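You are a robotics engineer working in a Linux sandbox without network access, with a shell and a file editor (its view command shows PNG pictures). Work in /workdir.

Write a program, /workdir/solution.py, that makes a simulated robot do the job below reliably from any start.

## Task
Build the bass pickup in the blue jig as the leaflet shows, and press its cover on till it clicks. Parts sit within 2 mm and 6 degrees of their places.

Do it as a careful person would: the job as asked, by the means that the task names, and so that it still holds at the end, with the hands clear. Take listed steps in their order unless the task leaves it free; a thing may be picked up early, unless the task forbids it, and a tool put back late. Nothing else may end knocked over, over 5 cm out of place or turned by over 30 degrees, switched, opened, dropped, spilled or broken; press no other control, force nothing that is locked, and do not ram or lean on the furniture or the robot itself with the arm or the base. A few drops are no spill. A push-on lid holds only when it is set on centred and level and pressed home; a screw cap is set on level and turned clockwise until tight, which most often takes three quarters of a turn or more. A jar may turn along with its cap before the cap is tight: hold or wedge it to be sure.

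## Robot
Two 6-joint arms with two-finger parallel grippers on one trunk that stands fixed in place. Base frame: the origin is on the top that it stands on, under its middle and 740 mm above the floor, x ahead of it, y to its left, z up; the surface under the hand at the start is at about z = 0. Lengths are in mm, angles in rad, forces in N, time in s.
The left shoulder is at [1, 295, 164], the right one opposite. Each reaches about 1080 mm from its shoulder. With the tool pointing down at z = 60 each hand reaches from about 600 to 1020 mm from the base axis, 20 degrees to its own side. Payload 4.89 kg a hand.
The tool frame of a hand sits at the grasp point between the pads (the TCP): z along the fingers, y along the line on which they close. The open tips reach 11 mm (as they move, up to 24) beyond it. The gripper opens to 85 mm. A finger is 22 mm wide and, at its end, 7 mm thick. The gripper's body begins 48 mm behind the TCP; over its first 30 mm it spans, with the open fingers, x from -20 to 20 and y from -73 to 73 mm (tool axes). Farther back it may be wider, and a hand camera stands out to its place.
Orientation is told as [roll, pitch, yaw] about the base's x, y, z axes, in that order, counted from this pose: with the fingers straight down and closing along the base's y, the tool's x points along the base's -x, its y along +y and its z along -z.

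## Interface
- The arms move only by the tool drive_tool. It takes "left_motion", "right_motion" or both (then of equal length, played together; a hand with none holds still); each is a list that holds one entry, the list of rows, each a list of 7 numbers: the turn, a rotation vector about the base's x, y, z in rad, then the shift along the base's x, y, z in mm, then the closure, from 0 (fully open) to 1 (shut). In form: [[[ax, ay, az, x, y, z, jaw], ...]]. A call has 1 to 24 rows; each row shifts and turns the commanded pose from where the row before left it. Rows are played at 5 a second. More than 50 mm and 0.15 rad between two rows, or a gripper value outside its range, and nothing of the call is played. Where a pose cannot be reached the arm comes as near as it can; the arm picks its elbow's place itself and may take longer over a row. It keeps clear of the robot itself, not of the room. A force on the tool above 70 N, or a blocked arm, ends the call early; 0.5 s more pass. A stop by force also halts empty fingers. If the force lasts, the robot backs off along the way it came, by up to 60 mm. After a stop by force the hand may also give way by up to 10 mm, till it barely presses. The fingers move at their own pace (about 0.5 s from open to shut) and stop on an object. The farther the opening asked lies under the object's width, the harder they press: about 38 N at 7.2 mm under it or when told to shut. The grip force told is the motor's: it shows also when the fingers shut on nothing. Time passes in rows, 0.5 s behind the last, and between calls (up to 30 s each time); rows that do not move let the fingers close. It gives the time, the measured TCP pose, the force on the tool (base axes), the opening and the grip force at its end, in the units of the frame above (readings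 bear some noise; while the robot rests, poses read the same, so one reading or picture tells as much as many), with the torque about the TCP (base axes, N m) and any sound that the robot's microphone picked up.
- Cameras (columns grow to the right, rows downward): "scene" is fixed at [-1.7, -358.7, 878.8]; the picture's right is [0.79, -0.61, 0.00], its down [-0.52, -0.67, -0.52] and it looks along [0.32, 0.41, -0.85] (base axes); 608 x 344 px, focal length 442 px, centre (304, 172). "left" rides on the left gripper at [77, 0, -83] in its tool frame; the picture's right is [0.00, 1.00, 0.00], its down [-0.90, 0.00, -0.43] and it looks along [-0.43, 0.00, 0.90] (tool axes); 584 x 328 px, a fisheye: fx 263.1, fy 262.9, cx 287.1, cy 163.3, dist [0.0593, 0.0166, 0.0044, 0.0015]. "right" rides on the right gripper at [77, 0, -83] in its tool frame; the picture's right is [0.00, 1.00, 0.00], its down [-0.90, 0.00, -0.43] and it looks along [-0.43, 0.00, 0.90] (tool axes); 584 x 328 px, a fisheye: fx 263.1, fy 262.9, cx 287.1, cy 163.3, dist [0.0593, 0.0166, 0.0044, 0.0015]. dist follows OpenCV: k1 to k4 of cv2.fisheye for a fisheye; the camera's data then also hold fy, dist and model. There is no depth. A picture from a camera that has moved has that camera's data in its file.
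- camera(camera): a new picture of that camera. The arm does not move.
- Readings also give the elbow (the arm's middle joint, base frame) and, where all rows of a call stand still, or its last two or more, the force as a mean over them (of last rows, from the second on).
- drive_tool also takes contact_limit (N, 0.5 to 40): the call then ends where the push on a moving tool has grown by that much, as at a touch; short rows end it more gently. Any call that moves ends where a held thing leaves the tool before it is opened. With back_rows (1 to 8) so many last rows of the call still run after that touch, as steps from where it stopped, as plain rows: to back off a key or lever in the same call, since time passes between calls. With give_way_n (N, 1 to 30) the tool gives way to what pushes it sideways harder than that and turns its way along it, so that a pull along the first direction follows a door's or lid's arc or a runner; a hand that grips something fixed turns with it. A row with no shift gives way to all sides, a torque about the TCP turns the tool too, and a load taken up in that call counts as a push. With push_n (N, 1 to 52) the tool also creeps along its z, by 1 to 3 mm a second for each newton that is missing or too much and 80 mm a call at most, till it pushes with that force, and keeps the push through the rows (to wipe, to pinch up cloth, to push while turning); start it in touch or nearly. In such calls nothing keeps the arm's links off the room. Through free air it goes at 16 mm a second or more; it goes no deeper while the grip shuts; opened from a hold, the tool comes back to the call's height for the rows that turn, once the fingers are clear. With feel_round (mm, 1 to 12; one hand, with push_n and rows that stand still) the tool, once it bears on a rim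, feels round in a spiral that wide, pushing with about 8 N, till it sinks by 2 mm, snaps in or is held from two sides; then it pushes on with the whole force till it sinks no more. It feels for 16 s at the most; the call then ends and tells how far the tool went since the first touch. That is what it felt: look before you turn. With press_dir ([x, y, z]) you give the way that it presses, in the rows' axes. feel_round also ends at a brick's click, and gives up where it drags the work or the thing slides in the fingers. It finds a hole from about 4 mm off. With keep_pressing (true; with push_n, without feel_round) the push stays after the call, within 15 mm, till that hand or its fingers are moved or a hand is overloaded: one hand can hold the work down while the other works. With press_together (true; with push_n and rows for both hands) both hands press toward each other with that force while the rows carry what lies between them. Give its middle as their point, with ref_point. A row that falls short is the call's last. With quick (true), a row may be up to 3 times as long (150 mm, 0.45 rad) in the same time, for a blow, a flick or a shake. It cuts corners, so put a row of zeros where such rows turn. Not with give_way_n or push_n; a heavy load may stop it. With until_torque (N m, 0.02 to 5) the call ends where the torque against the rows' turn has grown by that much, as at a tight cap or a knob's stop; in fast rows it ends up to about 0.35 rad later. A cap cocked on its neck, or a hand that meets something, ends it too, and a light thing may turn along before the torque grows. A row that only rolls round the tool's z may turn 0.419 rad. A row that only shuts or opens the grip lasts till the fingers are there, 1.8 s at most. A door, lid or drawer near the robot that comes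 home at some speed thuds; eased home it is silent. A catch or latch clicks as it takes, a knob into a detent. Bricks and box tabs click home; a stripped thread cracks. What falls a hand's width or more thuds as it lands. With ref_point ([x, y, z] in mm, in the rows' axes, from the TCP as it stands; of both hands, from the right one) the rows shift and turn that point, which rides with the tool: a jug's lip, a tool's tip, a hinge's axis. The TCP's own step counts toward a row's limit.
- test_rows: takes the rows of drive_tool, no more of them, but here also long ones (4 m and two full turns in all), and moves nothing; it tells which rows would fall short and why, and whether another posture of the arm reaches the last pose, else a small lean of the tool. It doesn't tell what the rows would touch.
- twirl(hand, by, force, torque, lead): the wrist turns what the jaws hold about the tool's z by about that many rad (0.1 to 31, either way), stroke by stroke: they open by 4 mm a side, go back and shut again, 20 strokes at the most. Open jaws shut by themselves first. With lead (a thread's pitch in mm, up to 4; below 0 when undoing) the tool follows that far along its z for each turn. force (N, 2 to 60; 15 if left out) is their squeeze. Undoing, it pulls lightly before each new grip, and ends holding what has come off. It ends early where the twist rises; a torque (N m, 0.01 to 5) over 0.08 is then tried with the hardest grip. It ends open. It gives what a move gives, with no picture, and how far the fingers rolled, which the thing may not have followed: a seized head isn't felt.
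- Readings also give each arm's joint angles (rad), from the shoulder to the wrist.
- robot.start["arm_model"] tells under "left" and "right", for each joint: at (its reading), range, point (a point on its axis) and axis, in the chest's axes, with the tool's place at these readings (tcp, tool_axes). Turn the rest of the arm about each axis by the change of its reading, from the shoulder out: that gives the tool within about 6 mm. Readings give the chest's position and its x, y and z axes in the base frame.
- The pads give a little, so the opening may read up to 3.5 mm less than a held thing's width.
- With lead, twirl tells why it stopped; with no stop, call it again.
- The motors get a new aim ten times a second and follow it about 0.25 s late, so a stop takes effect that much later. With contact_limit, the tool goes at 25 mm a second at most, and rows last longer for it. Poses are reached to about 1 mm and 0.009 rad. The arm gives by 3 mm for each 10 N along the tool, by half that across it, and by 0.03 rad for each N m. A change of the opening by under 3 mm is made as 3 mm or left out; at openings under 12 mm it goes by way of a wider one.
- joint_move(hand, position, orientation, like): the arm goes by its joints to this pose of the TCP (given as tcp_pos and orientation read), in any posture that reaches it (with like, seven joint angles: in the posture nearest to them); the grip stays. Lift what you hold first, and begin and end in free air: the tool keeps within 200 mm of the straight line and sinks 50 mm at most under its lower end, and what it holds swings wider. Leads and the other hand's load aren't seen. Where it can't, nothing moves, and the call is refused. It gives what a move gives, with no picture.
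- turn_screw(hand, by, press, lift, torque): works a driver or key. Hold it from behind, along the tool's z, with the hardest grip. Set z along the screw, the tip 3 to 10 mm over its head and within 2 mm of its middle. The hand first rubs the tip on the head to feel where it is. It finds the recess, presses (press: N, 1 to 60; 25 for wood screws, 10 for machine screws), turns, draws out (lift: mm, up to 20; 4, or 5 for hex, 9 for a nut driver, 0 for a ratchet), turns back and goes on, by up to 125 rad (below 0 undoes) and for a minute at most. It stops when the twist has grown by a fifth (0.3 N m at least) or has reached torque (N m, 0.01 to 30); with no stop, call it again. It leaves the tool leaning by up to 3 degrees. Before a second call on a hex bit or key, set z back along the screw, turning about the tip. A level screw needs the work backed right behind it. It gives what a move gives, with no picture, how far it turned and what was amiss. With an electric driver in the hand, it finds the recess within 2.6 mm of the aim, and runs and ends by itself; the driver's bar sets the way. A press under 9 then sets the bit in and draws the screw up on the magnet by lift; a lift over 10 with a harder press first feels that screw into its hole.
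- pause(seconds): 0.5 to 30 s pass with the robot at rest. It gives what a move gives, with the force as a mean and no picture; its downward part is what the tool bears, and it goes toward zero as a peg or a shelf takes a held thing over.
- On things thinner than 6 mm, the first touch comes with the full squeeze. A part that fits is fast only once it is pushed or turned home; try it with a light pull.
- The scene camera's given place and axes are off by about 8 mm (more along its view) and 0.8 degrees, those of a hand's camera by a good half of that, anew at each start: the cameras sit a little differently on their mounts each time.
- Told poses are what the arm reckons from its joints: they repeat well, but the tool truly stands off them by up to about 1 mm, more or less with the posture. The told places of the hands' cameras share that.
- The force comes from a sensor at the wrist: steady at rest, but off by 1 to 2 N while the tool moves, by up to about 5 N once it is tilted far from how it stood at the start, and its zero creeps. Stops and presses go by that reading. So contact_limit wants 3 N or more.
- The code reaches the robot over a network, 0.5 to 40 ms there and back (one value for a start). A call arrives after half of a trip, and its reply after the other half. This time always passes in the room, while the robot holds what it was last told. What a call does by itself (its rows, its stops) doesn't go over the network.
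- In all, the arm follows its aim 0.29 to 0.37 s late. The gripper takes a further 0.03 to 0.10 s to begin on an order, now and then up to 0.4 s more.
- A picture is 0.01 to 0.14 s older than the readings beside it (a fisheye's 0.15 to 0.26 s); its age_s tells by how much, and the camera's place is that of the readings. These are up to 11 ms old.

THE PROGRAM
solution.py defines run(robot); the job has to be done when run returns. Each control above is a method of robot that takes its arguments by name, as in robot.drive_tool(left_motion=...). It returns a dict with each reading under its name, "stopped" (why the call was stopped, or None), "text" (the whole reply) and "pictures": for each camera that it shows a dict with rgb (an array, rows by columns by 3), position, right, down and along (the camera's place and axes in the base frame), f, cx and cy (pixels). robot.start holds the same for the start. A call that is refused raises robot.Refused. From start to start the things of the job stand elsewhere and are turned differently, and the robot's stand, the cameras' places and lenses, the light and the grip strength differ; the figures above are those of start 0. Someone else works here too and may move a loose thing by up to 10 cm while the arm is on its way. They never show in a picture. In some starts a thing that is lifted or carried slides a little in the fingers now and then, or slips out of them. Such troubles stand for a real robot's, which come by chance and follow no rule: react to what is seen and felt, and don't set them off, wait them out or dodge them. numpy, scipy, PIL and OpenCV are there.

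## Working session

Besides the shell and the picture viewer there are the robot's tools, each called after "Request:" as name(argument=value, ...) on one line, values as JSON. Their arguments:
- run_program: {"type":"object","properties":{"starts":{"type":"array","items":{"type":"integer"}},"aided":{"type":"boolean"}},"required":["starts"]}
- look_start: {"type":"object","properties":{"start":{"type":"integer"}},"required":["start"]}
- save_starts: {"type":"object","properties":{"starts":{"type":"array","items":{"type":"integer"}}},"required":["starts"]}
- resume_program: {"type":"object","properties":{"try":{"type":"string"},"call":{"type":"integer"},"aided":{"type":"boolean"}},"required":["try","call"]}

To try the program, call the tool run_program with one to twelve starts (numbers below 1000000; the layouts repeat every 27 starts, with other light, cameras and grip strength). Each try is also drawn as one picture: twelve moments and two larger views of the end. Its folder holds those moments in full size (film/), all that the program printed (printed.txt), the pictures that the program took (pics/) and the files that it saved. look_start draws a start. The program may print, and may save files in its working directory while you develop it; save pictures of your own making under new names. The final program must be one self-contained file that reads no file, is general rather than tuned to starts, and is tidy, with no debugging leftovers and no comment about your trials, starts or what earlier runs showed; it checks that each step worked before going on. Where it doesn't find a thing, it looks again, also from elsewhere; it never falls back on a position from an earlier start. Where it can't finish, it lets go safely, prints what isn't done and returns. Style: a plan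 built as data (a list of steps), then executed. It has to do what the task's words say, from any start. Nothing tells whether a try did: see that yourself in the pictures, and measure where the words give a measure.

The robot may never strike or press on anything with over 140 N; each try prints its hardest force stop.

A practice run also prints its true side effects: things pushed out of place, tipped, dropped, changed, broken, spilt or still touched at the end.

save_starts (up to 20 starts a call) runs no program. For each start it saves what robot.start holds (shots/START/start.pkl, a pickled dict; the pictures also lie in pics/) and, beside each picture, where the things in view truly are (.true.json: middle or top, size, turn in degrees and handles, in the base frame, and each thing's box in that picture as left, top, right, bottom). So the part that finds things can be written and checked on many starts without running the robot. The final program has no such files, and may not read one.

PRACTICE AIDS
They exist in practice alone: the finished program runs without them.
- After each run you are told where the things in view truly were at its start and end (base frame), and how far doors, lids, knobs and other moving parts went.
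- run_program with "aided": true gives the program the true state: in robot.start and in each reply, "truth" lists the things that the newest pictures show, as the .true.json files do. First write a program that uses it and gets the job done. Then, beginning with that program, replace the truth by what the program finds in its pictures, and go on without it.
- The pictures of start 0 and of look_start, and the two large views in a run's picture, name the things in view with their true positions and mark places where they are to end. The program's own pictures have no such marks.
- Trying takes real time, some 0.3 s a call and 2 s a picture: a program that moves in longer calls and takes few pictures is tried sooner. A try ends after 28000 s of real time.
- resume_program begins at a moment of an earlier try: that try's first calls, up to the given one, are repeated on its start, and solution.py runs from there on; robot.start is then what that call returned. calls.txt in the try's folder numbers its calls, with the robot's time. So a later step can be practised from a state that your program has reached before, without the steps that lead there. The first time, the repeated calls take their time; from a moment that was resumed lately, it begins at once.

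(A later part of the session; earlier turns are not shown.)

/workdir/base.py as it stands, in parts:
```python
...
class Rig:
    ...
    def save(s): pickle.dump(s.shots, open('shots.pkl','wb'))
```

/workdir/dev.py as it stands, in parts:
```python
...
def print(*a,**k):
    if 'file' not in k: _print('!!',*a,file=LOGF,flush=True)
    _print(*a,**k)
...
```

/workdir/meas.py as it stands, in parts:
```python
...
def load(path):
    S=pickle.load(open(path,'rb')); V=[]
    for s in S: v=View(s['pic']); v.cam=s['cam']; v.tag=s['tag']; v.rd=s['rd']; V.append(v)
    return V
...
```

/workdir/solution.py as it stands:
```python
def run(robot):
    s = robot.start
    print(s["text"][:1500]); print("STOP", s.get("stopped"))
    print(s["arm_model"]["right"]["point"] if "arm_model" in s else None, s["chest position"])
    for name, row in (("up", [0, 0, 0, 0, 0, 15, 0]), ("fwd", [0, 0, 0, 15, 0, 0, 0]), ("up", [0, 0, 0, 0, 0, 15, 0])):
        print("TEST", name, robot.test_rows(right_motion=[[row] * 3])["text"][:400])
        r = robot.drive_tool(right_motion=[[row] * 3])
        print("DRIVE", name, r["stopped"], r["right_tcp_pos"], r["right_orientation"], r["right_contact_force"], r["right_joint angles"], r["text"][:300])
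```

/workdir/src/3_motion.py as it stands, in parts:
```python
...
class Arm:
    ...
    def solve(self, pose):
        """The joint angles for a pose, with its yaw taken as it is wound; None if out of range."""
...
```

Request:
resume_program(try="039_start277", call=90)

```text
start 277: the program ran to its end; ended at 132 s after 6 calls; force stops 0; side effects: none; picture: runs/040_start277/film.png
truly, at the start (base frame, mm): blue pickup jig middle [385.0, -155.0, 17.0], turned -146.0 degrees; brass baseplate middle [460.0, 40.0, 25.0], turned -90.0 degrees; white spacer frame middle [347.0, 40.0, 18.0], turned -90.0 degrees; grey magnet bar middle [265.0, 40.0, 18.0], turned -90.0 degrees; copper-wound coil middle [353.0, -370.0, 15.0], turned -90.0 degrees; white spacer frame middle [391.0, 40.0, 18.0], turned -90.0 degrees; grey magnet bar middle [307.0, 40.0, 18.0], turned -90.0 degrees; copper-wound coil middle [405.0, -370.0, 15.0], turned -90.0 degrees; steel pole piece middle [268.0, -276.0, 10.0], turned -128.0 degrees; steel pole piece middle [322.0, -357.0, 18.0], turned -84.0 degrees; steel pole piece middle [280.0, -500.0, 10.0], turned 166.0 degrees; steel pole piece middle [317.0, -468.0, 10.0], turned -168.0 degrees; steel pole piece middle [234.0, -435.0, 18.0], turned 15.0 degrees; steel pole piece middle [426.0, -468.0, 5.0], turned 1.0 degrees; steel pole piece middle [314.0, -277.0, 10.0], turned 118.0 degrees; steel pole piece middle [222.0, -410.0, 9.0], turned 168.0 degrees
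truly, at the end (base frame, mm): blue pickup jig middle [385.0, -155.0, 17.0], turned -146.0 degrees; brass baseplate middle [460.0, 40.0, 25.0], turned -90.0 degrees; white spacer frame middle [347.0, 40.0, 18.0], turned -90.0 degrees; grey magnet bar middle [265.0, 40.0, 18.0], turned -90.0 degrees; copper-wound coil middle [353.0, -370.0, 15.0], turned -90.0 degrees; white spacer frame middle [391.0, 40.0, 18.0], turned -90.0 degrees; grey magnet bar middle [307.0, 40.0, 18.0], turned -90.0 degrees; copper-wound coil middle [405.0, -370.0, 15.0], turned -90.0 degrees; steel pole piece middle [268.0, -276.0, 10.0], turned -128.0 degrees; steel pole piece middle [322.0, -357.0, 18.0], turned -84.0 degrees; steel pole piece middle [280.0, -500.0, 10.0], turned 166.0 degrees; steel pole piece middle [317.0, -468.0, 10.0], turned -168.0 degrees; steel pole piece middle [234.0, -435.0, 18.0], turned 15.0 degrees; steel pole piece middle [426.0, -468.0, 5.0], turned 1.0 degrees; steel pole piece middle [314.0, -277.0, 10.0], turned 118.0 degrees; steel pole piece middle [222.0, -410.0, 9.0], turned 168.0 degrees
left_joint angles: [0.002, -0.45, 0.0, 1.499, 1.049, 1.567, 0.002]
left_elbow: [-125.0, 413.0, 547.1]
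right_tcp_pos: [208.5, -410.7, 80.3]
right_orientation: [-0.003, -0.34, -3.117]
right_contact_force: [-0.5, 0.3, -1.1]
right_torque: [-0.02, 0.0, 0.02]
right_width: 85.2
right_finger_force: 0.0
right_joint angles: [-0.578, -0.686, 0.0, 2.667, 1.695, 1.758, 2.567]
right_elbow: [-161.2, -267.1, 493.1]
right hand out of reach, approached as far as the arm can: row 3 (row 3: the arm would meet the robot's body; short by 3.0 mm and 0.035 rad)
right joints allow a turn about the tool's z of: [0.349, 0.0]
chest position: [-0.1, -0.0, 164.0]
chest axes: [[1.0, 0.0, 0.0], [0.0, 1.0, 0.0], [0.0, 0.0, 1.0]]
STOP None
[[60.0, -420.0, 0.0], [197.7, -429.3, 0.0], [197.7, -429.3, 0.0], [74.5, -308.9, 410.1], [48.1, -699.4, 432.1], [174.8, -708.0, 432.1], [167.9, -808.0, 332.4]] [-0.1, -0.0, 164.0]
TEST up right hand would fall short: row 1, 2, 3 (row 1: the arm would meet the robot's body; short by 15.0 mm and 0.0 rad; no clear posture reaches the last pose from here; it does with the tool turned by [-0.244, 0.0, 0.087] rad about the base axes)
DRIVE up None [208.6, -410.7, 80.1] [-0.004, -0.342, -3.115] [-0.3, 0.2, -1.0] [-0.576, -0.682, 0.0, 2.667, 1.696, 1.759, 2.567] time: 129.9
left_tcp_pos: [314.6, 285.0, 500.1]
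left_orientation: [-0.004, 0.0, 0.0]
left_contact_force: [0.0, -0.1, 0.5]
left_torque: [0.0, 0.01, -0.01]
left_width: 85.2
left_finger_force: 0.1
left_joint angles: [0.002, -0.45, 0.0, 1.499, 1.049, 1.567, 0.002]
left_elbow: [-125.0, 413.0, 547.1]
righ
TEST fwd every row is in reach
DRIVE fwd None [253.7, -410.8, 79.3] [-0.004, -0.342, -3.115] [-0.9, 0.6, -0.4] [-0.471, -0.456, 0.0, 2.587, 1.826, 1.728, 2.67] time: 131.2
left_tcp_pos: [314.5, 285.0, 500.1]
left_orientation: [-0.004, 0.0, 0.0]
left_contact_force: [0.0, -0.1, 1.0]
left_torque: [0.02, 0.01, -0.01]
left_width: 85.2
left_finger_force: 0.1
left_joint angles: [0.002, -0.45, 0.0, 1.499, 1.049, 1.567, 0.002]
left_elbow: [-125.0, 413.0, 547.1]
rig
TEST up every row is in reach
DRIVE up None [253.5, -410.6, 125.1] [-0.003, -0.34, -3.115] [-0.5, -0.2, -0.3] [-0.471, -0.546, 0.0, 2.494, 1.644, 1.728, 2.669] time: 132.5
left_tcp_pos: [314.5, 285.0, 500.1]
left_orientation: [-0.004, 0.0, 0.0]
left_contact_force: [0.0, 0.1, 0.8]
left_torque: [-0.01, 0.01, 0.0]
left_width: 85.2
left_finger_force: 0.0
left_joint angles: [0.002, -0.45, 0.0, 1.499, 1.049, 1.567, 0.002]
left_elbow: [-125.0, 413.0, 547.1]
right
```

```bash
cd /workdir; cp sol_clean_039.py solution.py; grep -n 'ARM_FOOT\|^TRUNK' src/1_shapes.py; python - <<'EOF'
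from PIL import Image, ImageDraw
import json
d='runs/039_start274/pics/'
ns=[631,635,672,676,680,683,686,689,692,695,699,702]
im=Image.new('RGB',(584*3,328*4))
for i,n in enumerate(ns):
    a=Image.open(d+f'{n:03d}_right.png').convert('RGB'); j=json.load(open(d+f'{n:03d}_right.json'))
    ImageDraw.Draw(a).text((5,5),f"{n} {[round(x) for x in j['position']]}",fill=(255,255,0))
    im.paste(a,(584*(i%3),328*(i//3)))
im.save('v/s274.png')
EOF
sed -n '585,665p' runs/039_start274/calls.txt | awk '{printf "%s:%s:%s ",$1,$2,substr($4,1,3)}'
```

```text
252:TRUNK = Shape("trunk", [box((-100, 70), 50, (0, 135))])
253:ARM_FOOT = Shape("arm's foot", [box(x, y, (0, 90)) for x, y in ((76, 30), (58, 58), (30, 76))])
585:873.7:dri 586:874.6:dri 587:874.6:cam 588:875.8:dri 589:877.5:dri 590:879.4:dri 591:880.6:dri 592:881.7:dri 593:883.0:dri 594:883.2:tes 595:884.1:dri 596:884.3:tes 597:884.3:tes 598:884.4:tes 599:884.5:tes 600:884.6:tes 601:884.7:tes 602:884.7:tes 603:884.8:tes 604:885.0:tes 605:885.1:tes 606:885.2:tes 607:885.2:tes 608:885.4:tes 609:885.5:tes 610:885.5:tes 611:885.6:tes 612:885.7:tes 613:885.9:tes 614:885.9:tes 615:886.0:tes 616:886.1:tes 617:886.3:tes 618:886.3:tes 619:886.4:tes 620:886.4:tes 621:886.5:tes 622:889.0:dri 623:889.0:cam 624:889.1:tes 625:894.6:dri 626:895.5:dri 627:895.6:cam 628:895.6:tes 629:901.2:dri 630:903.3:dri 631:903.3:cam 632:904.8:tes 633:910.3:dri 634:910.4:cam 635:910.6:tes 636:915.9:dri 637:916.0:cam 638:916.0:tes 639:920.5:dri 640:920.6:cam 641:920.6:tes 642:924.1:dri 643:924.2:cam 644:931.1:tes 645:935.0:dri 646:935.1:cam 647:935.2:tes 648:939.1:dri 649:939.1:cam 650:941.6:tes 651:945.0:dri 652:945.0:cam 653:946.3:dri 654:948.0:dri 655:950.0:dri 656:951.3:dri 657:953.3:dri 658:954.6:dri 659:954.6:tes 660:959.2:dri 661:959.2:cam 662:959.2:tes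 663:962.8:dri 664:962.8:cam 665:963.0:tes 
```

View /workdir/v/s274.png

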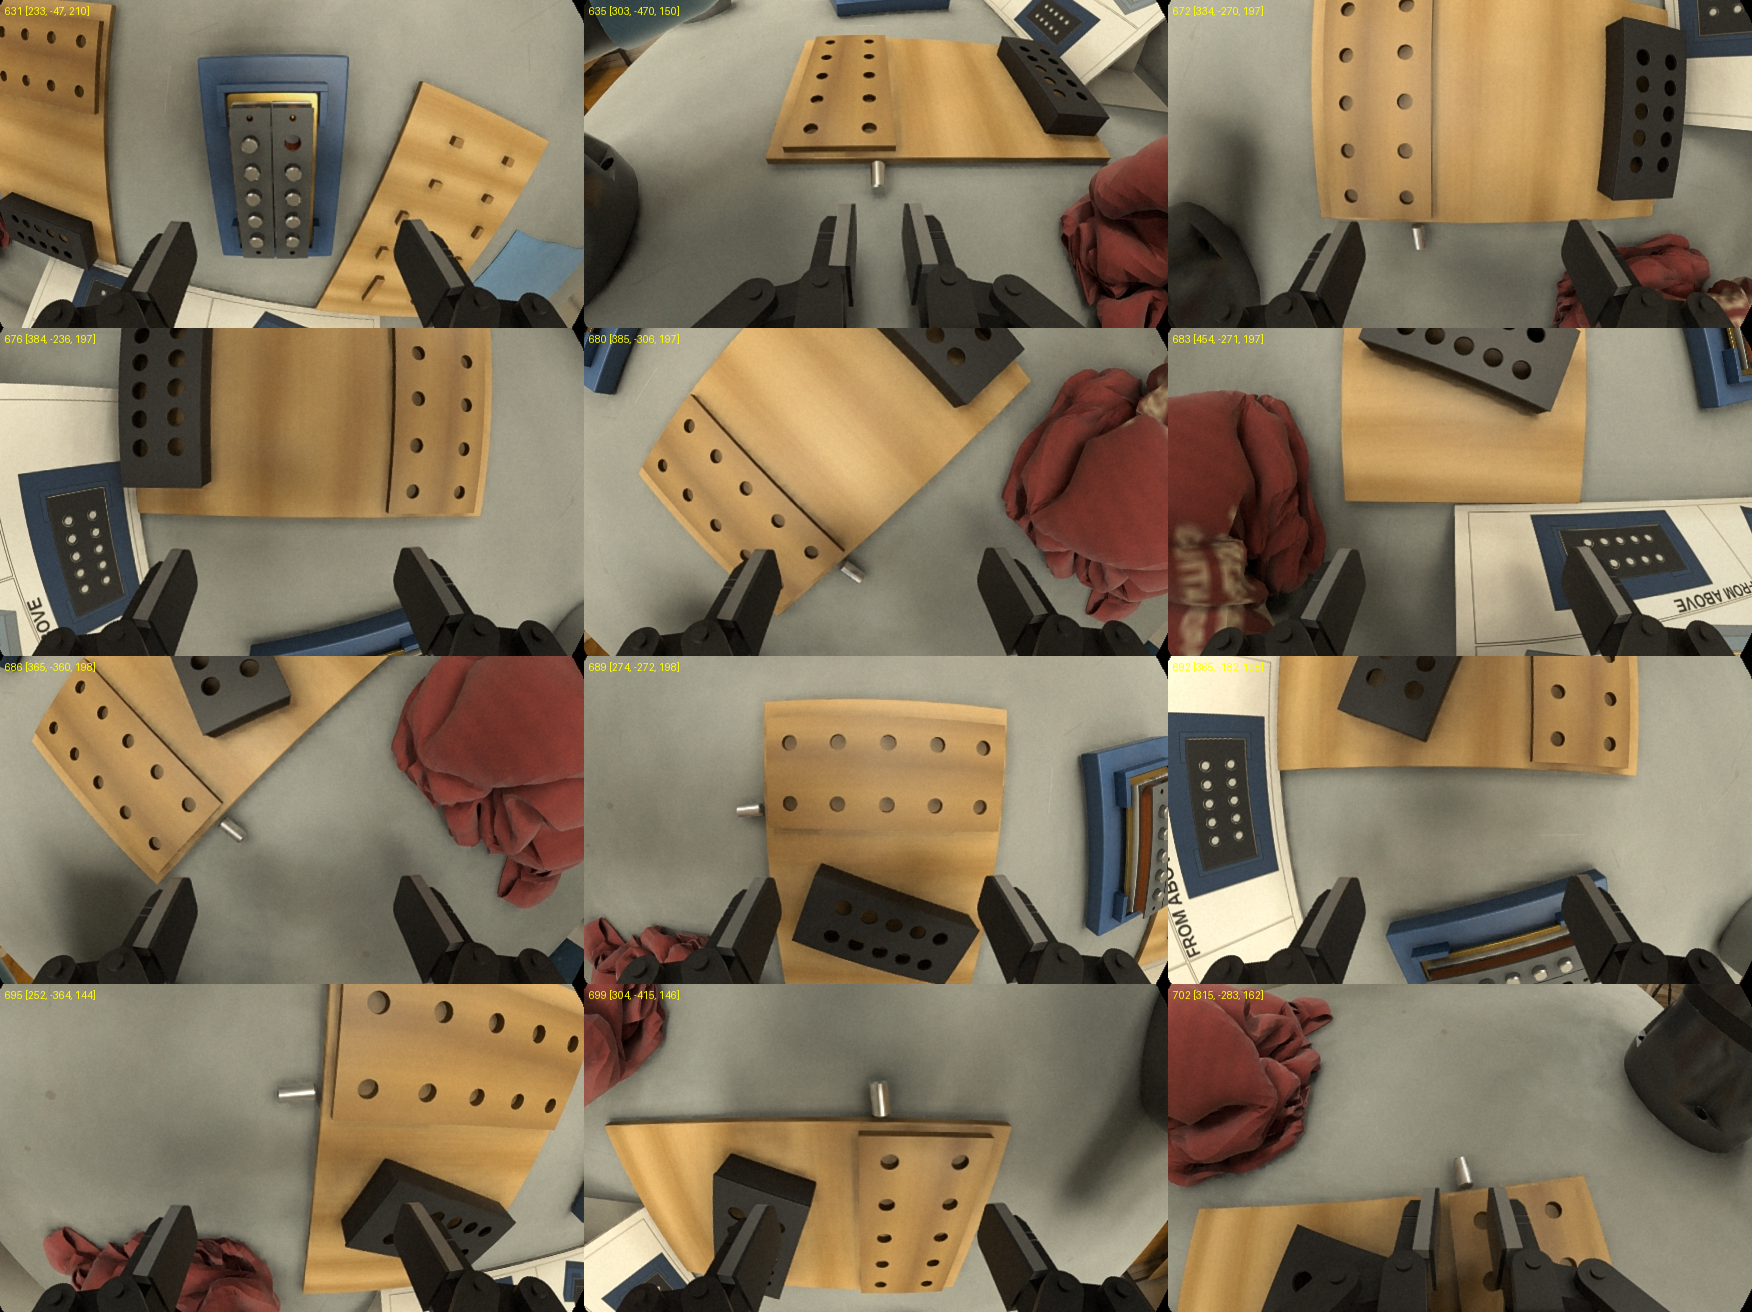

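```bash
cd /workdir; cat src/5_grips.py
```

```text
# ---------------------------------------------------------------- choosing grips

# `direct` tells whether a part so held may go straight to its seat.
Grasp = namedtuple("Grasp", "cost hand width opening direct")
HOVER = 45.0            # how far short of a thing the hand stops to look at it
GRIP_DEPTHS = {PLATE: (5.0, 4.0, 3.3), SPACER: (4.5, 3.0), MAGNET: (4.0, 2.8), COIL: (5.0,), COVER: (11.0, 7.0)}
END_GRIPS = np.array([-2.0, 2.0, 5.0])      # how far beyond a part's end the fingers' middle may be
HALF_TURNS = (np.eye(4), frame(yaw=np.pi))
POLE_REACH = tip_reach(2 * POLE_RADIUS)
STEEPEST = 1.1          # how far the hand leans to take a lying pole piece by its end


def flat_grasps(thing):
    """Sets of ways to take a flat part across its width. It is held near its top, so that the
    fingers leave room for its neighbours in the jig. Where they cannot get under the baseplate's
    thin edge, they take it by the two pins at one of its ends. A part that stands on its side is
    taken across its thickness, and one that leans may be taken from straight above."""
    kind, roll = thing.shape.kind, np.arctan2(thing.frame[2, 1], thing.frame[2, 2])
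    top, wide, holds = kind.face[0, 2], width_of(kind), []
    asides = [aside for aside in (0, 6, 12, 20, 30, 40, 50) if aside < kind.high[0]] + list(kind.high[0] + END_GRIPS)
    asides = {end * aside for aside in asides for end in SIDES}
    if abs(roll) < 0.95:
        holds += [(2 * rank + abs(aside) / 5, frame(x=aside, z=top - depth), wide, abs(aside) <= 20)
                  for rank, depth in enumerate(GRIP_DEPTHS[kind]) for aside in asides]
    if kind is PLATE:
        holds += [(6, frame(x=(PIN_X - inward) * end, z=top + 4), 2 * (ROW_Y + PIN_RADIUS), True)
                  for end in SIDES for inward in (2, -3)]
    elif abs(roll) > 0.6:
        flank = frame(z=top / 2, roll=-np.sign(roll) * np.pi / 2)
        holds += [(14 - depth + abs(aside) / 5, flank @ frame(x=aside, z=wide / 2 - depth), top, False)
                  for depth in (6, 3.5) for aside in asides]
    if kind is not PLATE and 0.15 < abs(roll) < 0.95:
        sine, cosine = abs(np.sin(roll)), np.cos(roll)
        plumb = frame(z=top / 2, roll=-roll)
        holds += [(18 - depth + abs(aside) / 5, plumb @ frame(x=aside, z=cosine * (top / 2 - depth) - sine * wide / 2),
                   wide * cosine + top * sine, False) for depth in (4, 2) for aside in asides]
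    for (cost, tips, width, direct), turn in itertools.product(holds, HALF_TURNS):
        hand = thing.frame @ tips @ frame(z=tip_reach(width)) @ turn
        yield [Grasp(cost + (play < 8), hand, width, width + play, direct and thing.shape is kind)
               for play in (12, 6.5)]


def foot_room(x, z, slant):
    """How high the finger tips would stay over the bench if they stood a pole piece on it, whose
    middle lies at x and z from theirs. Nil at a slant at which the rest of the hand would not."""
    return (POLE_LONG / 2 - 11 * abs(np.sin(slant)) - x * np.sin(slant) - z * np.cos(slant)) * (-1.1 < slant < 0.62)


def pole_grasps(pole):
    """Sets of ways to take a pole piece, one for each attitude of the hand. Best is a grip from above
    on an upright one; next, one by which it can be stood up; last, one by which to lay it elsewhere:
    across it or by both its ends."""
    tilt, bearing = attitude_of(pole.frame)
    upright = tilt < 0.05
    x, z = (ticks.ravel() for ticks in np.meshgrid(np.arange(-16, 16.1), np.arange(-8, 4, 0.5)))
    along = np.linspace(-POLE_LONG / 2, POLE_LONG / 2, 77)
    if upright:
        attitudes = itertools.product(np.arange(16) * np.pi / 8, (0, -0.2, 0.2, -0.42, 0.45, 0.7))
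    else:
        attitudes = itertools.product((bearing, bearing + np.pi), np.arange(-0.6, STEEPEST + 0.05, 0.1))
    for yaw, pitch in attitudes:
        slant = wrap(tilt * np.cos(yaw - bearing) - pitch, np.pi)
        on_pad = (abs(x[:, None] + along * np.sin(slant)) < 10) & (z[:, None] + along * np.cos(slant) > 1)
        contact, foot = POLE_LONG * on_pad.mean(1), foot_room(x, z, slant)
        direct = upright & (abs(slant) < 0.25) & (foot > 10.5)
        costs = np.select([contact < 3, direct, foot > 2, contact > 6],
                          [np.inf, 6 * abs(slant) + abs(contact - 4.2) + 0.2 * abs(x) + 0.3 * (14 - foot).clip(0),
                           10 + 3 * abs(slant) + (6 - contact).clip(0) + (5 - foot).clip(0) + 0.1 * abs(x),
                           26 + 4 * abs(pitch) + 0.3 * (14 - contact).clip(0) + (3 - z).clip(0) + 0.1 * abs(x)], np.inf)
        attitude = frame(*pole.position, pitch=pitch, yaw=yaw)
        yield [Grasp(costs[k] + (play < 8), attitude @ nudge([-x[k], 0, POLE_REACH - z[k], 0, 0, 0]),
                     2 * POLE_RADIUS, 2 * POLE_RADIUS + play, direct[k])
               for k in np.argsort(costs)[:30 if upright else 250] if costs[k] < np.inf for play in (11, 6.5)]
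    for side, pitch in itertools.product(SIDES if tilt > 1.5 else (), (0, -0.25, 0.25, 0.5, 0.75)):
        attitude = frame(*pole.position, pitch=pitch, yaw=bearing + side * np.pi / 2)
        yield [Grasp(34 + 4 * abs(pitch) + 0.3 * abs(aside) + high + (play < 8),
                     attitude @ frame(x=aside, z=POLE_REACH + high - 3), POLE_LONG, POLE_LONG + play, False)
               for aside in (0, -4, 4, -8, 8) for high in (0, 1, 2) for play in (11, 6.5)]


def backed(pose, by):
    """A hand's pose drawn back along its fingers."""
    return np.r_[spot(frame(*pose), (0, 0, by)), pose[3:]]


def with_room(grasps, things, spacing):
    """Those of the grasps for which the ends of the fingers have room, the best first, each after its
    cost with regard to that room."""
    if not grasps:
        return []
    tips = [apply(grasp.hand, swept_tips(grasp.width, grasp.opening, spacing)) for grasp in grasps]
    rooms = np.minimum.reduceat(gaps(np.vstack(tips), things, 8.0), np.cumsum([0, *map(len, tips[:-1])]))
    return sorted(((grasp.cost + 6 / (1 + room), grasp) for grasp, room in zip(grasps, rooms) if room > 0.4),
                  key=lambda item: item[0])


def roomy_grasps(thing, others):
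    """Of each set of ways to take a thing, the best for which the hand has room."""
    def within(distance):
        return [other for other in others if gaps(thing.position[None], [other], distance)[0] < distance]

    near, close, found = within(330), within(90), []
    for grasps in pole_grasps(thing) if thing.shape is POLE else flat_grasps(thing):
        likely = [grasp for _, grasp in with_room(grasps, close, 12)[:60]]
        for cost, grasp in with_room(likely, close, 4)[:4]:
            points = hand_skin(grasp.opening)
            points = points[points[:, 2] > 9 - POLE_REACH]
            if gaps(apply(grasp.hand, np.vstack([points, points + [0, 0, HOVER / 2]])), near, 8.0).min() > 1:
                found.append(grasp._replace(cost=cost))
                break
    return found


def ways_out(thing, others, frames):
    """Level shifts along and between the axes of frames by which a thing can slide: first the
    shortest to where a hand has room for it, then those that lead farthest from other things."""
    outline, passed = apply(thing.frame, skin(thing.shape.boxes, 6)), []
    allowed = np.minimum(gaps(outline, others), 0) - 1.2
    ways = [frame(yaw=yaw_of(each) + k * np.pi / 4)[:3, 0] for each in frames for k in range(8)]
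    for length in range(15, 160, 10):
        ways = [way for way in ways
                if all((gaps(outline + (length - less) * way, others) > allowed).all() for less in (10, 5, 0))]
        for way in ways:
            if roomy_grasps(Thing(thing.shape, frame(*(length - 10) * way) @ thing.frame), others):
                yield length * way
            passed.append(length * way)
    beside = [other for other in others if other.shape is not BENCH_TOP]
    yield from sorted(passed, key=lambda way: -gaps(outline + way, beside).mean())


def touches(thing):
    """The frames of an upright hand whose shut finger tips would bear on a thing's top."""
    outline = apply(thing.frame, skin(thing.shape.boxes[:1] if thing.shape.kind is PLATE else thing.shape.boxes, 3))
    middle = (outline.min(0) + outline.max(0)) / 2
    for aside, turn in itertools.product((0, -4, 4, -7, 7), range(4)):
        hand = frame(*middle[:2], yaw=yaw_of(thing.frame)) @ frame(y=aside, yaw=(turn + 1) * np.pi / 2)
        under = (abs(apply(inv(hand), outline)[:, :2]) < (10, 6)).all(1)
        if under.any():
            yield hand @ frame(z=outline[under, 2].max() + tip_reach(0))
```

```bash
cd /workdir; cat > t95.py <<'EOF'
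import json,glob,numpy as np,cv2
from PIL import Image, ImageDraw
from scipy.spatial.transform import Rotation as Ro
d='runs/039_start274/pics/'
def J(n): return json.load(open(d+f'{n:03d}_right.json'))
def ray(n,u,v):
    j=J(n); K=np.array([[j['f'],0,j['cx']],[0,j['fy'],j['cy']],[0,0,1]])
    x,y=cv2.fisheye.undistortPoints(np.array([[[u,v]]],float),K,np.array(j['dist']))[0,0]
    r=x*np.array(j['right'])+y*np.array(j['down'])+np.array(j['along']); return np.array(j['position']),r/np.linalg.norm(r)
obs=[(635,878-584,175),(672,1418-1168,237),(680,852-584,571-328),(686,232,828-656),(689,748-584,810-656),(695,297,1092-984),(699,879-584,1099-984),(702,1463-1168,1171-984)]
A=np.zeros((3,3));b=np.zeros(3)
for o in obs:
    p,r=ray(*o); M=np.eye(3)-np.outer(r,r); A+=M;b+=M@p
P=np.linalg.solve(A,b); print('pole',P.round(1))
for o in obs:
    p,r=ray(*o); print(o[0],(p+r*(4.75-p[2])/r[2]).round(1))
C=np.array([[0,1,0],[-.9,0,-.43],[-.43,0,.9]]).T; C=Ro.from_matrix(C).as_matrix()
hov=[]
for f in sorted(glob.glob(d+'*_right.json')):
    n=int(f.split('/')[-1].split('_')[0])
    if n<632: continue
    j=json.load(open(f)); R=np.array([j['right'],j['down'],j['along']]).T@C.T; t=np.array(j['position'])-R@[77,0,-83]
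    g=t+45*R[:,2]; rel=R.T@(P-g)
    if abs(rel[1])<6 and np.linalg.norm(rel)<45: print(n,'grasp',g.round(1),'z',R[:,2].round(2),'pole in tool',rel.round(1),'tip',(g+19.4*R[:,2]).round(1)); hov.append(n)
im=Image.new('RGB',(400*4,328*3))
for i,n in enumerate(hov[:12]):
    a=Image.open(d+f'{n:03d}_right.png').convert('RGB').crop((190,100,390,264)).resize((400,328)); ImageDraw.Draw(a).text((5,5),str(n),fill=(255,255,0)); im.paste(a,(400*(i%4),328*(i//4)))
im.save('v/s274b.png')
EOF
python t95.py; grep -n -A8 'def tip_reach' src/1_shapes.py; grep -n -A12 'def swept_tips' src/*.py
```

```text
pole [ 302.5 -364.1    7.2]
635 [ 308.6 -368.4    4.8]
672 [ 303.6 -369.9    4.8]
680 [ 299.8 -368.4    4.8]
686 [ 301.9 -362.9    4.8]
689 [ 304.5 -368.3    4.8]
695 [ 301.2 -357.6    4.8]
699 [ 299.2 -361.9    4.8]
702 [ 299.1 -360.2    4.8]
635 grasp [ 303.8 -390.9   23.6] z [ 0.    0.89 -0.45] pole in tool [-2.4 -1.4 31.3] tip [ 303.9 -373.6   14.8]
695 grasp [ 341.9 -363.2   24.7] z [ 0.1   0.   -0.99] pole in tool [41.  -1.  13.4] tip [ 343.9 -363.1    5.4]
699 grasp [ 303.7 -325.9   25.9] z [ 0.    0.1  -0.99] pole in tool [39.9  1.2 14.8] tip [ 303.7 -324.     6.6]
702 grasp [ 306.  -348.3   28.3] z [-0.11 -0.83 -0.54] pole in tool [-8.9  1.5 25. ] tip [ 303.9 -364.5   17.7]
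271:def tip_reach(opening):
272-    """How far the finger tips stand beyond the TCP."""
273-    return np.interp(opening, [17, 25, 34, 51, 68, 85], [24.4, 24.2, 23.4, 20.9, 16.8, 11.0])
274-
275-
276-def finger_boxes(opening):
277-    half, tip = opening / 2, -tip_reach(opening)
278-    sections = [(11, (half, half + 7.2), (tip, tip + 38)),
279-                (8, (half + 7, half + 12.7), (tip + 4.5, tip + 38)),
src/1_shapes.py:288:def swept_tips(width, opening, spacing=4):
src/1_shapes.py-289-    """Points on the ends of the fingers, both at an opening and shut to a width."""
src/1_shapes.py-290-    points = skin(finger_boxes(width)[:4] + finger_boxes(opening)[:4], spacing)
src/1_shapes.py-291-    return points[points[:, 2] < 0]
src/1_shapes.py-292-
src/1_shapes.py-293-
src/1_shapes.py-294-@functools.cache
src/1_shapes.py-295-def hand_skin(opening):
src/1_shapes.py-296-    """Points on a hand, its camera and its wrist."""
src/1_shapes.py-297-    fingers = finger_boxes(opening)
src/1_shapes.py-298-    body = [box(20, 64 + opening / 9, (48, 90)), box(40, 42, (78, 150)), box((-104, -40), 24, (70, 120))]
src/1_shapes.py-299-    return np.vstack([skin(fingers[:2], 4), skin(fingers[2:6], 7), skin(fingers[6:] + body, 14),
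src/1_shapes.py-300-                      skin([box(42, 42, (150, 280))], 30)])
```

View /workdir/v/s274b.png

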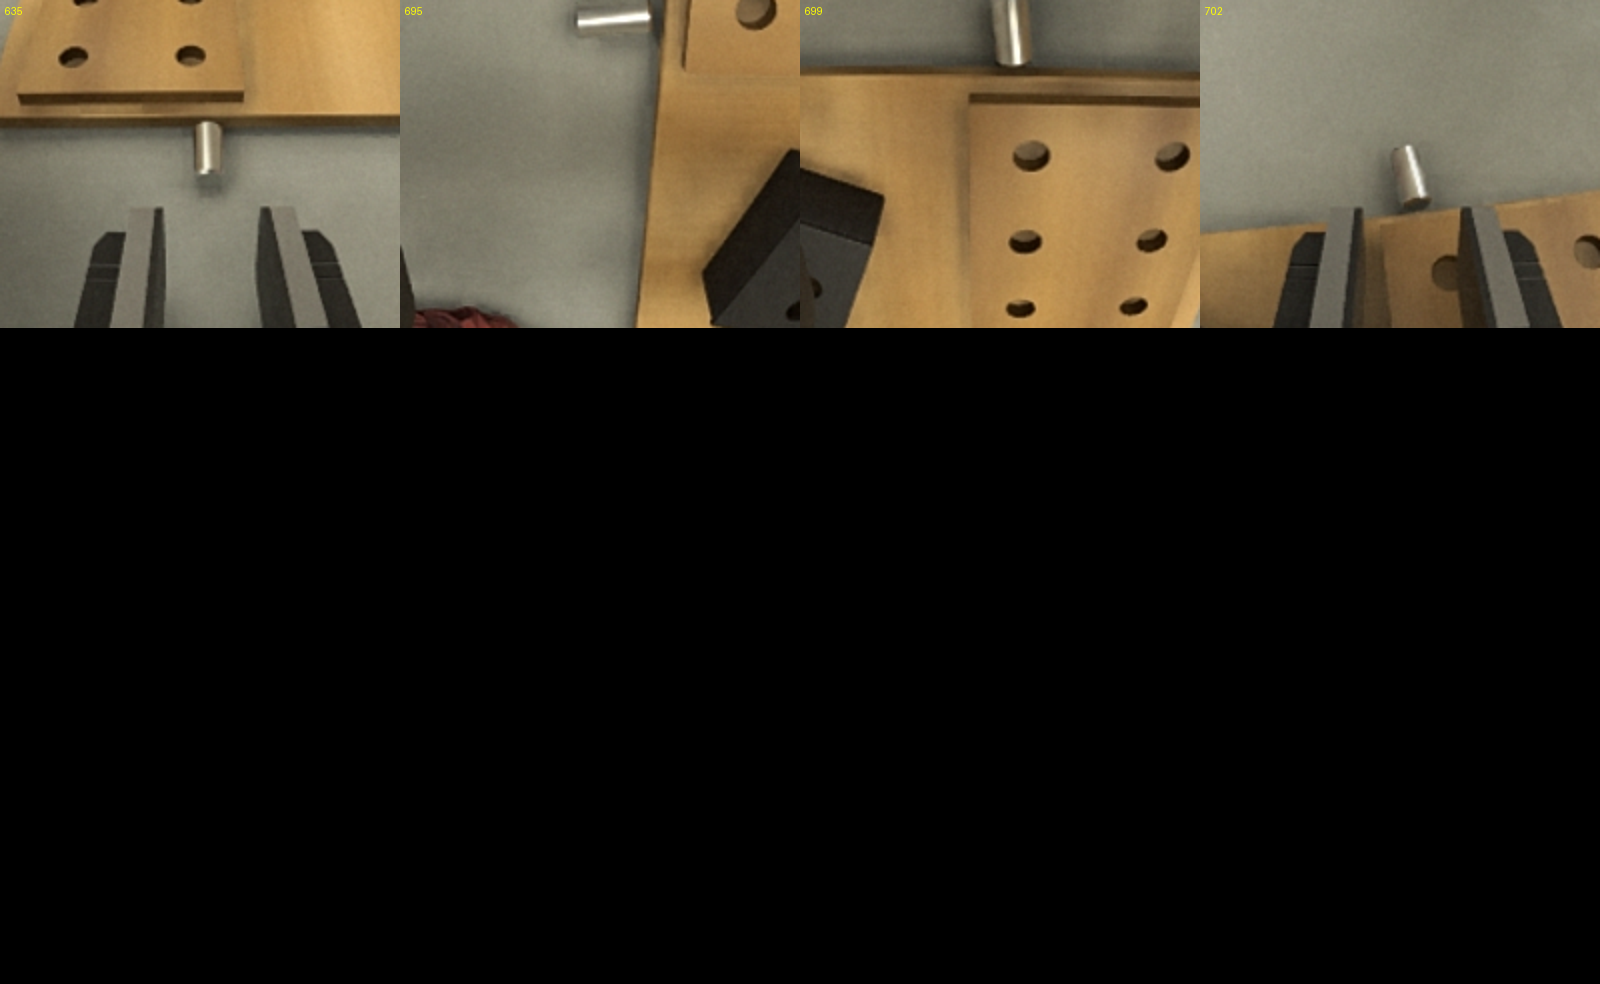

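```bash
cd /workdir; grep -n -A32 '^class View' src/2_vision.py; grep -n -A75 '^def pole_merit' src/4_finding.py | cut -d- -f2- | head -190; grep -n '^def ' src/4_finding.py; sed -n 1,40p rep.py; sed -n 84,103p src/6_scout.py
```

```text
21:class View:
22-    """A picture with its lens, its place and the hand that shows in it."""
23-
24-    def __init__(self, picture, arm=None, opening=85.0):
25-        self.rgb = np.asarray(picture["rgb"], np.float32)
26-        self.focal = np.array([picture["f"], picture.get("fy", picture["f"])])
27-        self.centre = np.array([picture["cx"], picture["cy"]])
28-        self.bend = np.array(picture["dist"]) if picture.get("model") == "fisheye" else None
29-        self.told, self.arm, self.fingers = camera_frame(picture), arm, []
30-        self.slack = np.eye(4)
31-        self.edge_maps, self.outlines_only = {}, False
32-        if arm is not None:
33-            self.rgb = np.minimum(self.rgb / arm.tint, 255 / arm.tint.max())
34-            self.hand = self.told @ inv(arm.camera)
35-            grown = np.array(finger_boxes(opening)) + np.array([-1.0, 1.0])[:, None] * [1.2, 0.3, 1.2]
36-            self.fingers = [Thing(Shape("fingers", grown), self.hand)]
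37-
38-    @property
39-    def frame(self):
40-        return self.told if self.arm is None else self.told @ self.arm.mount @ self.slack
41-
42-    @property
43-    def eye(self):
44-        return self.frame[:3, 3]
45-
46-    def middle(self):
47-        """The point of the bench in the middle of the part of the picture that no finger hides."""
48-        way = self.frame[:3, :3] @ [0, -0.15, 1]
49-        return self.eye - way * self.eye[2] / min(way[2], -0.5)
50-
51-    def project(self, points):
52-        """The pixels of points in space."""
53-        place = self.frame
182:def pole_merit(frames, views, things, blur):
    """How well pole pieces at many frames would lie on the pictures' edges, from -1 to 1. Their top
    rim, lower rim and flanks count, and for those that lie, the streaks of the mirrored room."""
    half = POLE_LONG / 2
    streaks = [line((x, y, -half), (x, y, half), 6, 3) for x, y, *_ in ring(0, 0, 0, POLE_RADIUS, 8, (-1.2, 1.2))]
    edges = np.vstack([POLE.edges] + streaks)
    rims, flanks = edges[:, 5] == 0, (edges[:, 5] != 0) & (edges[:, 0] == 0)
    kinds = np.array([rims & (edges[:, 2] > 0), rims & (edges[:, 2] < 0), flanks, ~rims & ~flanks])
    upright, lying = np.array([(0.55, 0.13, 0.32, 0), (0.28, 0.22, 0.28, 0.22)]) @ (kinds / kinds.sum(1, keepdims=True))
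    shares = lying + (upright - lying) * frames[:, 2, 2:3] ** 2
    total, weights = np.zeros(len(frames)), np.zeros(len(frames))
    for view in views:
        away = norm(frames[:, :3, 3] - view.eye, axis=1)
        weight = (150 / away) ** 2 * (away < 340) * view.sees(frames[:, :3, 3], things)
        for batch in np.array_split(np.flatnonzero(weight), np.count_nonzero(weight) // 3000 + 1):
            if len(batch):
                _, pixels, normals = trace(view, facing(POLE, frames[batch], view.eye), edges)
                total[batch] += weight[batch] * (edge_support(view, pixels, normals, blur) * shares[batch]).sum(1)
        weights += weight
    return total / (weights + 0.25)


def busy_places(views, grounds, things, chart):
    """For each place of a chart, how much the pictures show edges that run more than one way."""
    points = chart.points(0)
    points[..., 2] = np.maximum(ground(grounds, points.reshape(-1, 3)).reshape(points.shape[:2]) + 4, 11)
    total, weights = np.zeros(points.shape[:2]), 0.15
    for view in views:
        edges = view.edge_map(0)
        busy = cv2.GaussianBlur(norm(edges, axis=2), (0, 0), 5) - norm(view.edge_map(5), axis=2)
        away = norm(points - view.eye, axis=2)
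        weight = (150 / away) ** 2 * (away < 340) * view.sees(points.reshape(-1, 3), things).reshape(away.shape)
        total, weights = total + weight * np.sqrt(view.sample(view.project(points), busy).clip(0)), weights + weight
    return total / weights


def attitude_of(place):
    return tilt_of(place), np.arctan2(place[1, 2], place[0, 2])


def pin_down_pole(place, views, grounds, things):
    """The best frame for a pole piece near a guess, and its merit."""
    for size in (1, 0.35):
        tilt, bearing = attitude_of(place)
        steps = size * np.linspace(-1, 1, 5)
        tilts = [tilt] if tilt < 0.05 or tilt > 1.55 else np.clip(tilt + 0.16 * steps, 0.2, 1.35)
        attitudes = list(itertools.product(tilts, [0] if tilt < 0.05 else bearing + 0.2 * steps))
        places = Chart(place[:2, 3], (1.5 * size, 1.5 * size), 0.5 * size).points(0)[..., :2].reshape(-1, 2)
        frames = np.vstack([[place], resting(grounds, things, places, attitudes)])
        merits = pole_merit(frames, views, things, 0.8)
        place = frames[merits.argmax()]
    return merits.max(), place


def looks_like_steel(place, views, things):
    """Whether the pictures show some grey where a pole piece would be, as they do not on wood."""
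    points = np.vstack([ring(0, 0, z, POLE_RADIUS, 7, (-1, 1))[:, :3] for z in np.linspace(-8, 8, 7)] + [POLE.face])
    shares = []
    for view in views:
        if view.sees(place[None, :3, 3], things)[0]:
            pixels = view.project(apply(facing(POLE, place, view.eye), points))
            red, _, blue = np.log(view.sample(pixels[None])[0] + 10).T
            shares.append((abs(red - blue) < 0.25).mean())
    return sum(shares) > 0.06 * len(shares)


def find_poles(views, grounds, things, chart, count):
    """Up to so many pole pieces within a chart, however they stand, lean or lie, with their merits."""
    views = [view.without(grounds, things) for view in views]
    busy = ndimage.grey_closing(busy_places(views, grounds, things, chart), int(18 / chart.cell))
    places = chart.points(0)[busy >= max(0.35, np.sort(busy.ravel())[-min(1500, busy.size)])][:, :2]
    attitudes = [(tilt, turn * np.pi * k / number) for k in range(18) for tilt, turn, number in (
        (0, 0, 1), (0.33, 2, 8), (0.6, 2, 12), (0.87, 2, 16), (1.14, 2, 16), (np.pi / 2, 1, 12)) if k < number]
    if not len(places):
        return []
    lots = np.array_split(places, len(places) // 100 + 1)
11:def views_of(thing, views, others=(), most=4):
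19:def match(thing, views, others=(), within=1.0):
27:def colour_of(thing, view, others):
33:def has_its_colour(thing, views, others=()):
45:def has_room(thing, others):
55:def lift_to_ground(thing, trays):
63:def pin_down(thing, views, others):
76:def find_parts(shape, views, others, count, feet):
101:def find_tumbled(shape, views, grounds, things, foot):
129:def find_slid(thing, hand, views):
144:def in_rack_hole(trays, points, radius):
148:def ground(grounds, points):
159:def resting(grounds, things, places, attitudes):
182:def pole_merit(frames, views, things, blur):
204:def busy_places(views, grounds, things, chart):
218:def attitude_of(place):
222:def pin_down_pole(place, views, grounds, things):
236:def looks_like_steel(place, views, things):
248:def find_poles(views, grounds, things, chart, count):
274:def find_cloth(views, bench):
300:def lettering(jig, side, views, others):
"""replay helpers"""
from offrun import *
import os,warnings
warnings.filterwarnings('ignore')
SHAPES={s.name:s for s in (JIG,PLATE,SPACER,MAGNET,COIL,COVER,POLE,TRAYS,FURNITURE,LEAFLET,BENCH_TOP,TRUNK,ARM_FOOT)}
class Run:
    def __init__(s,d):
        s.d=d if '/' in d else 'runs/'+d
        s.cams=[int(l.split()[0]) for l in open(s.d+'/calls.txt') if 'camera' in l]
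        s.fs=[x for x in sorted(glob.glob(s.d+'/pics/*.png'),key=lambda f:int(f.split('/')[-1].split('_')[0])) if '/000_' not in x]
        s.rig=Rig(Fake(pickle.load(open('shots/0/start.pkl','rb'))))
        for n,a in s.rig.arms.items():
            if os.path.exists(f'{s.d}/pics/000_{n}.png'): a.tint=tint_of(load_pic(f'{s.d}/pics/000_{n}.png'))
        s.L=pickle.load(open(s.d+'/vlog.pkl','rb')) if os.path.exists(s.d+'/vlog.pkl') else []
        for e in s.L: s.rig.arms[e['arm']].mount=e['mount']
    def state(s,k):
        class U(pickle.Unpickler):
            def persistent_load(u,p): return None if p=='robot' else SHAPES[p[1:]] if p[0]=='S' else globals()[p[1:]]
        job=U(open(f'{s.d}/state{k:02d}.pkl','rb')).load()
        for v in job.views: v.rgb=cv2.imdecode(v.rgb,1).astype(np.float32)
        if not hasattr(job.rig,'cloth'):
            job.rig.cloth=[t for t in job.rig.loose if t.shape.name=='cloth']; job.rig.loose=[t for t in job.rig.loose if t.shape.name!='cloth']; job.faint=[]; job.rig.set_bench(job.rig.bench.frame)
        for n,a in job.rig.arms.items():
            if a.calibrated: s.rig.arms[n].mount=a.mount
        return job
    def V(s,c,opening=85):
        f=s.fs[s.cams.index(c)]; return View(load_pic(f),s.rig.arms[f[:-4].split('_')[-1]],opening)
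    def E(s,c):
        e=[e for e in s.L if e['call']==c][-1]; v,T=view_of(s.d,e,s.rig); return e,v,T
                place = find_blue_jig(views, chart, screens)
                if place is not None:
                    return place, views
        raise Trouble("the jig is nowhere to be seen")

    def calibrate_camera(self):
        """Calibrate the camera of the arm in use on the jig. Tells the pictures taken for that."""
        arm, jig = self.arm, self.built["jig"]
        views = [view for distance, yaw, pitch in ROUND_THE_JIG
                 for view in self.look_at(spot(jig.frame, (0, 0, 25)), distance, yaw, pitch)]
        target, others = Thing(JIG, levelled(jig.frame)), self.screens(jig)
        calibrate(arm, [view.blueness() for view in views], [target], others, (24, 20, 16, 12, 8, 6, 5, 5))
        calibrate(arm, views, [target], others, (4, 3, 2.5, 2, 1.5, 1.25))
        if agreement([target], views, others) < 0.7:
            arm.mount = np.eye(4)
            self.follow_jig()
            raise Trouble(f"the {arm.name} camera could not be calibrated")
        shift(list(self.built.values()), target.frame)
        arm.calibrated = True
        return views
```

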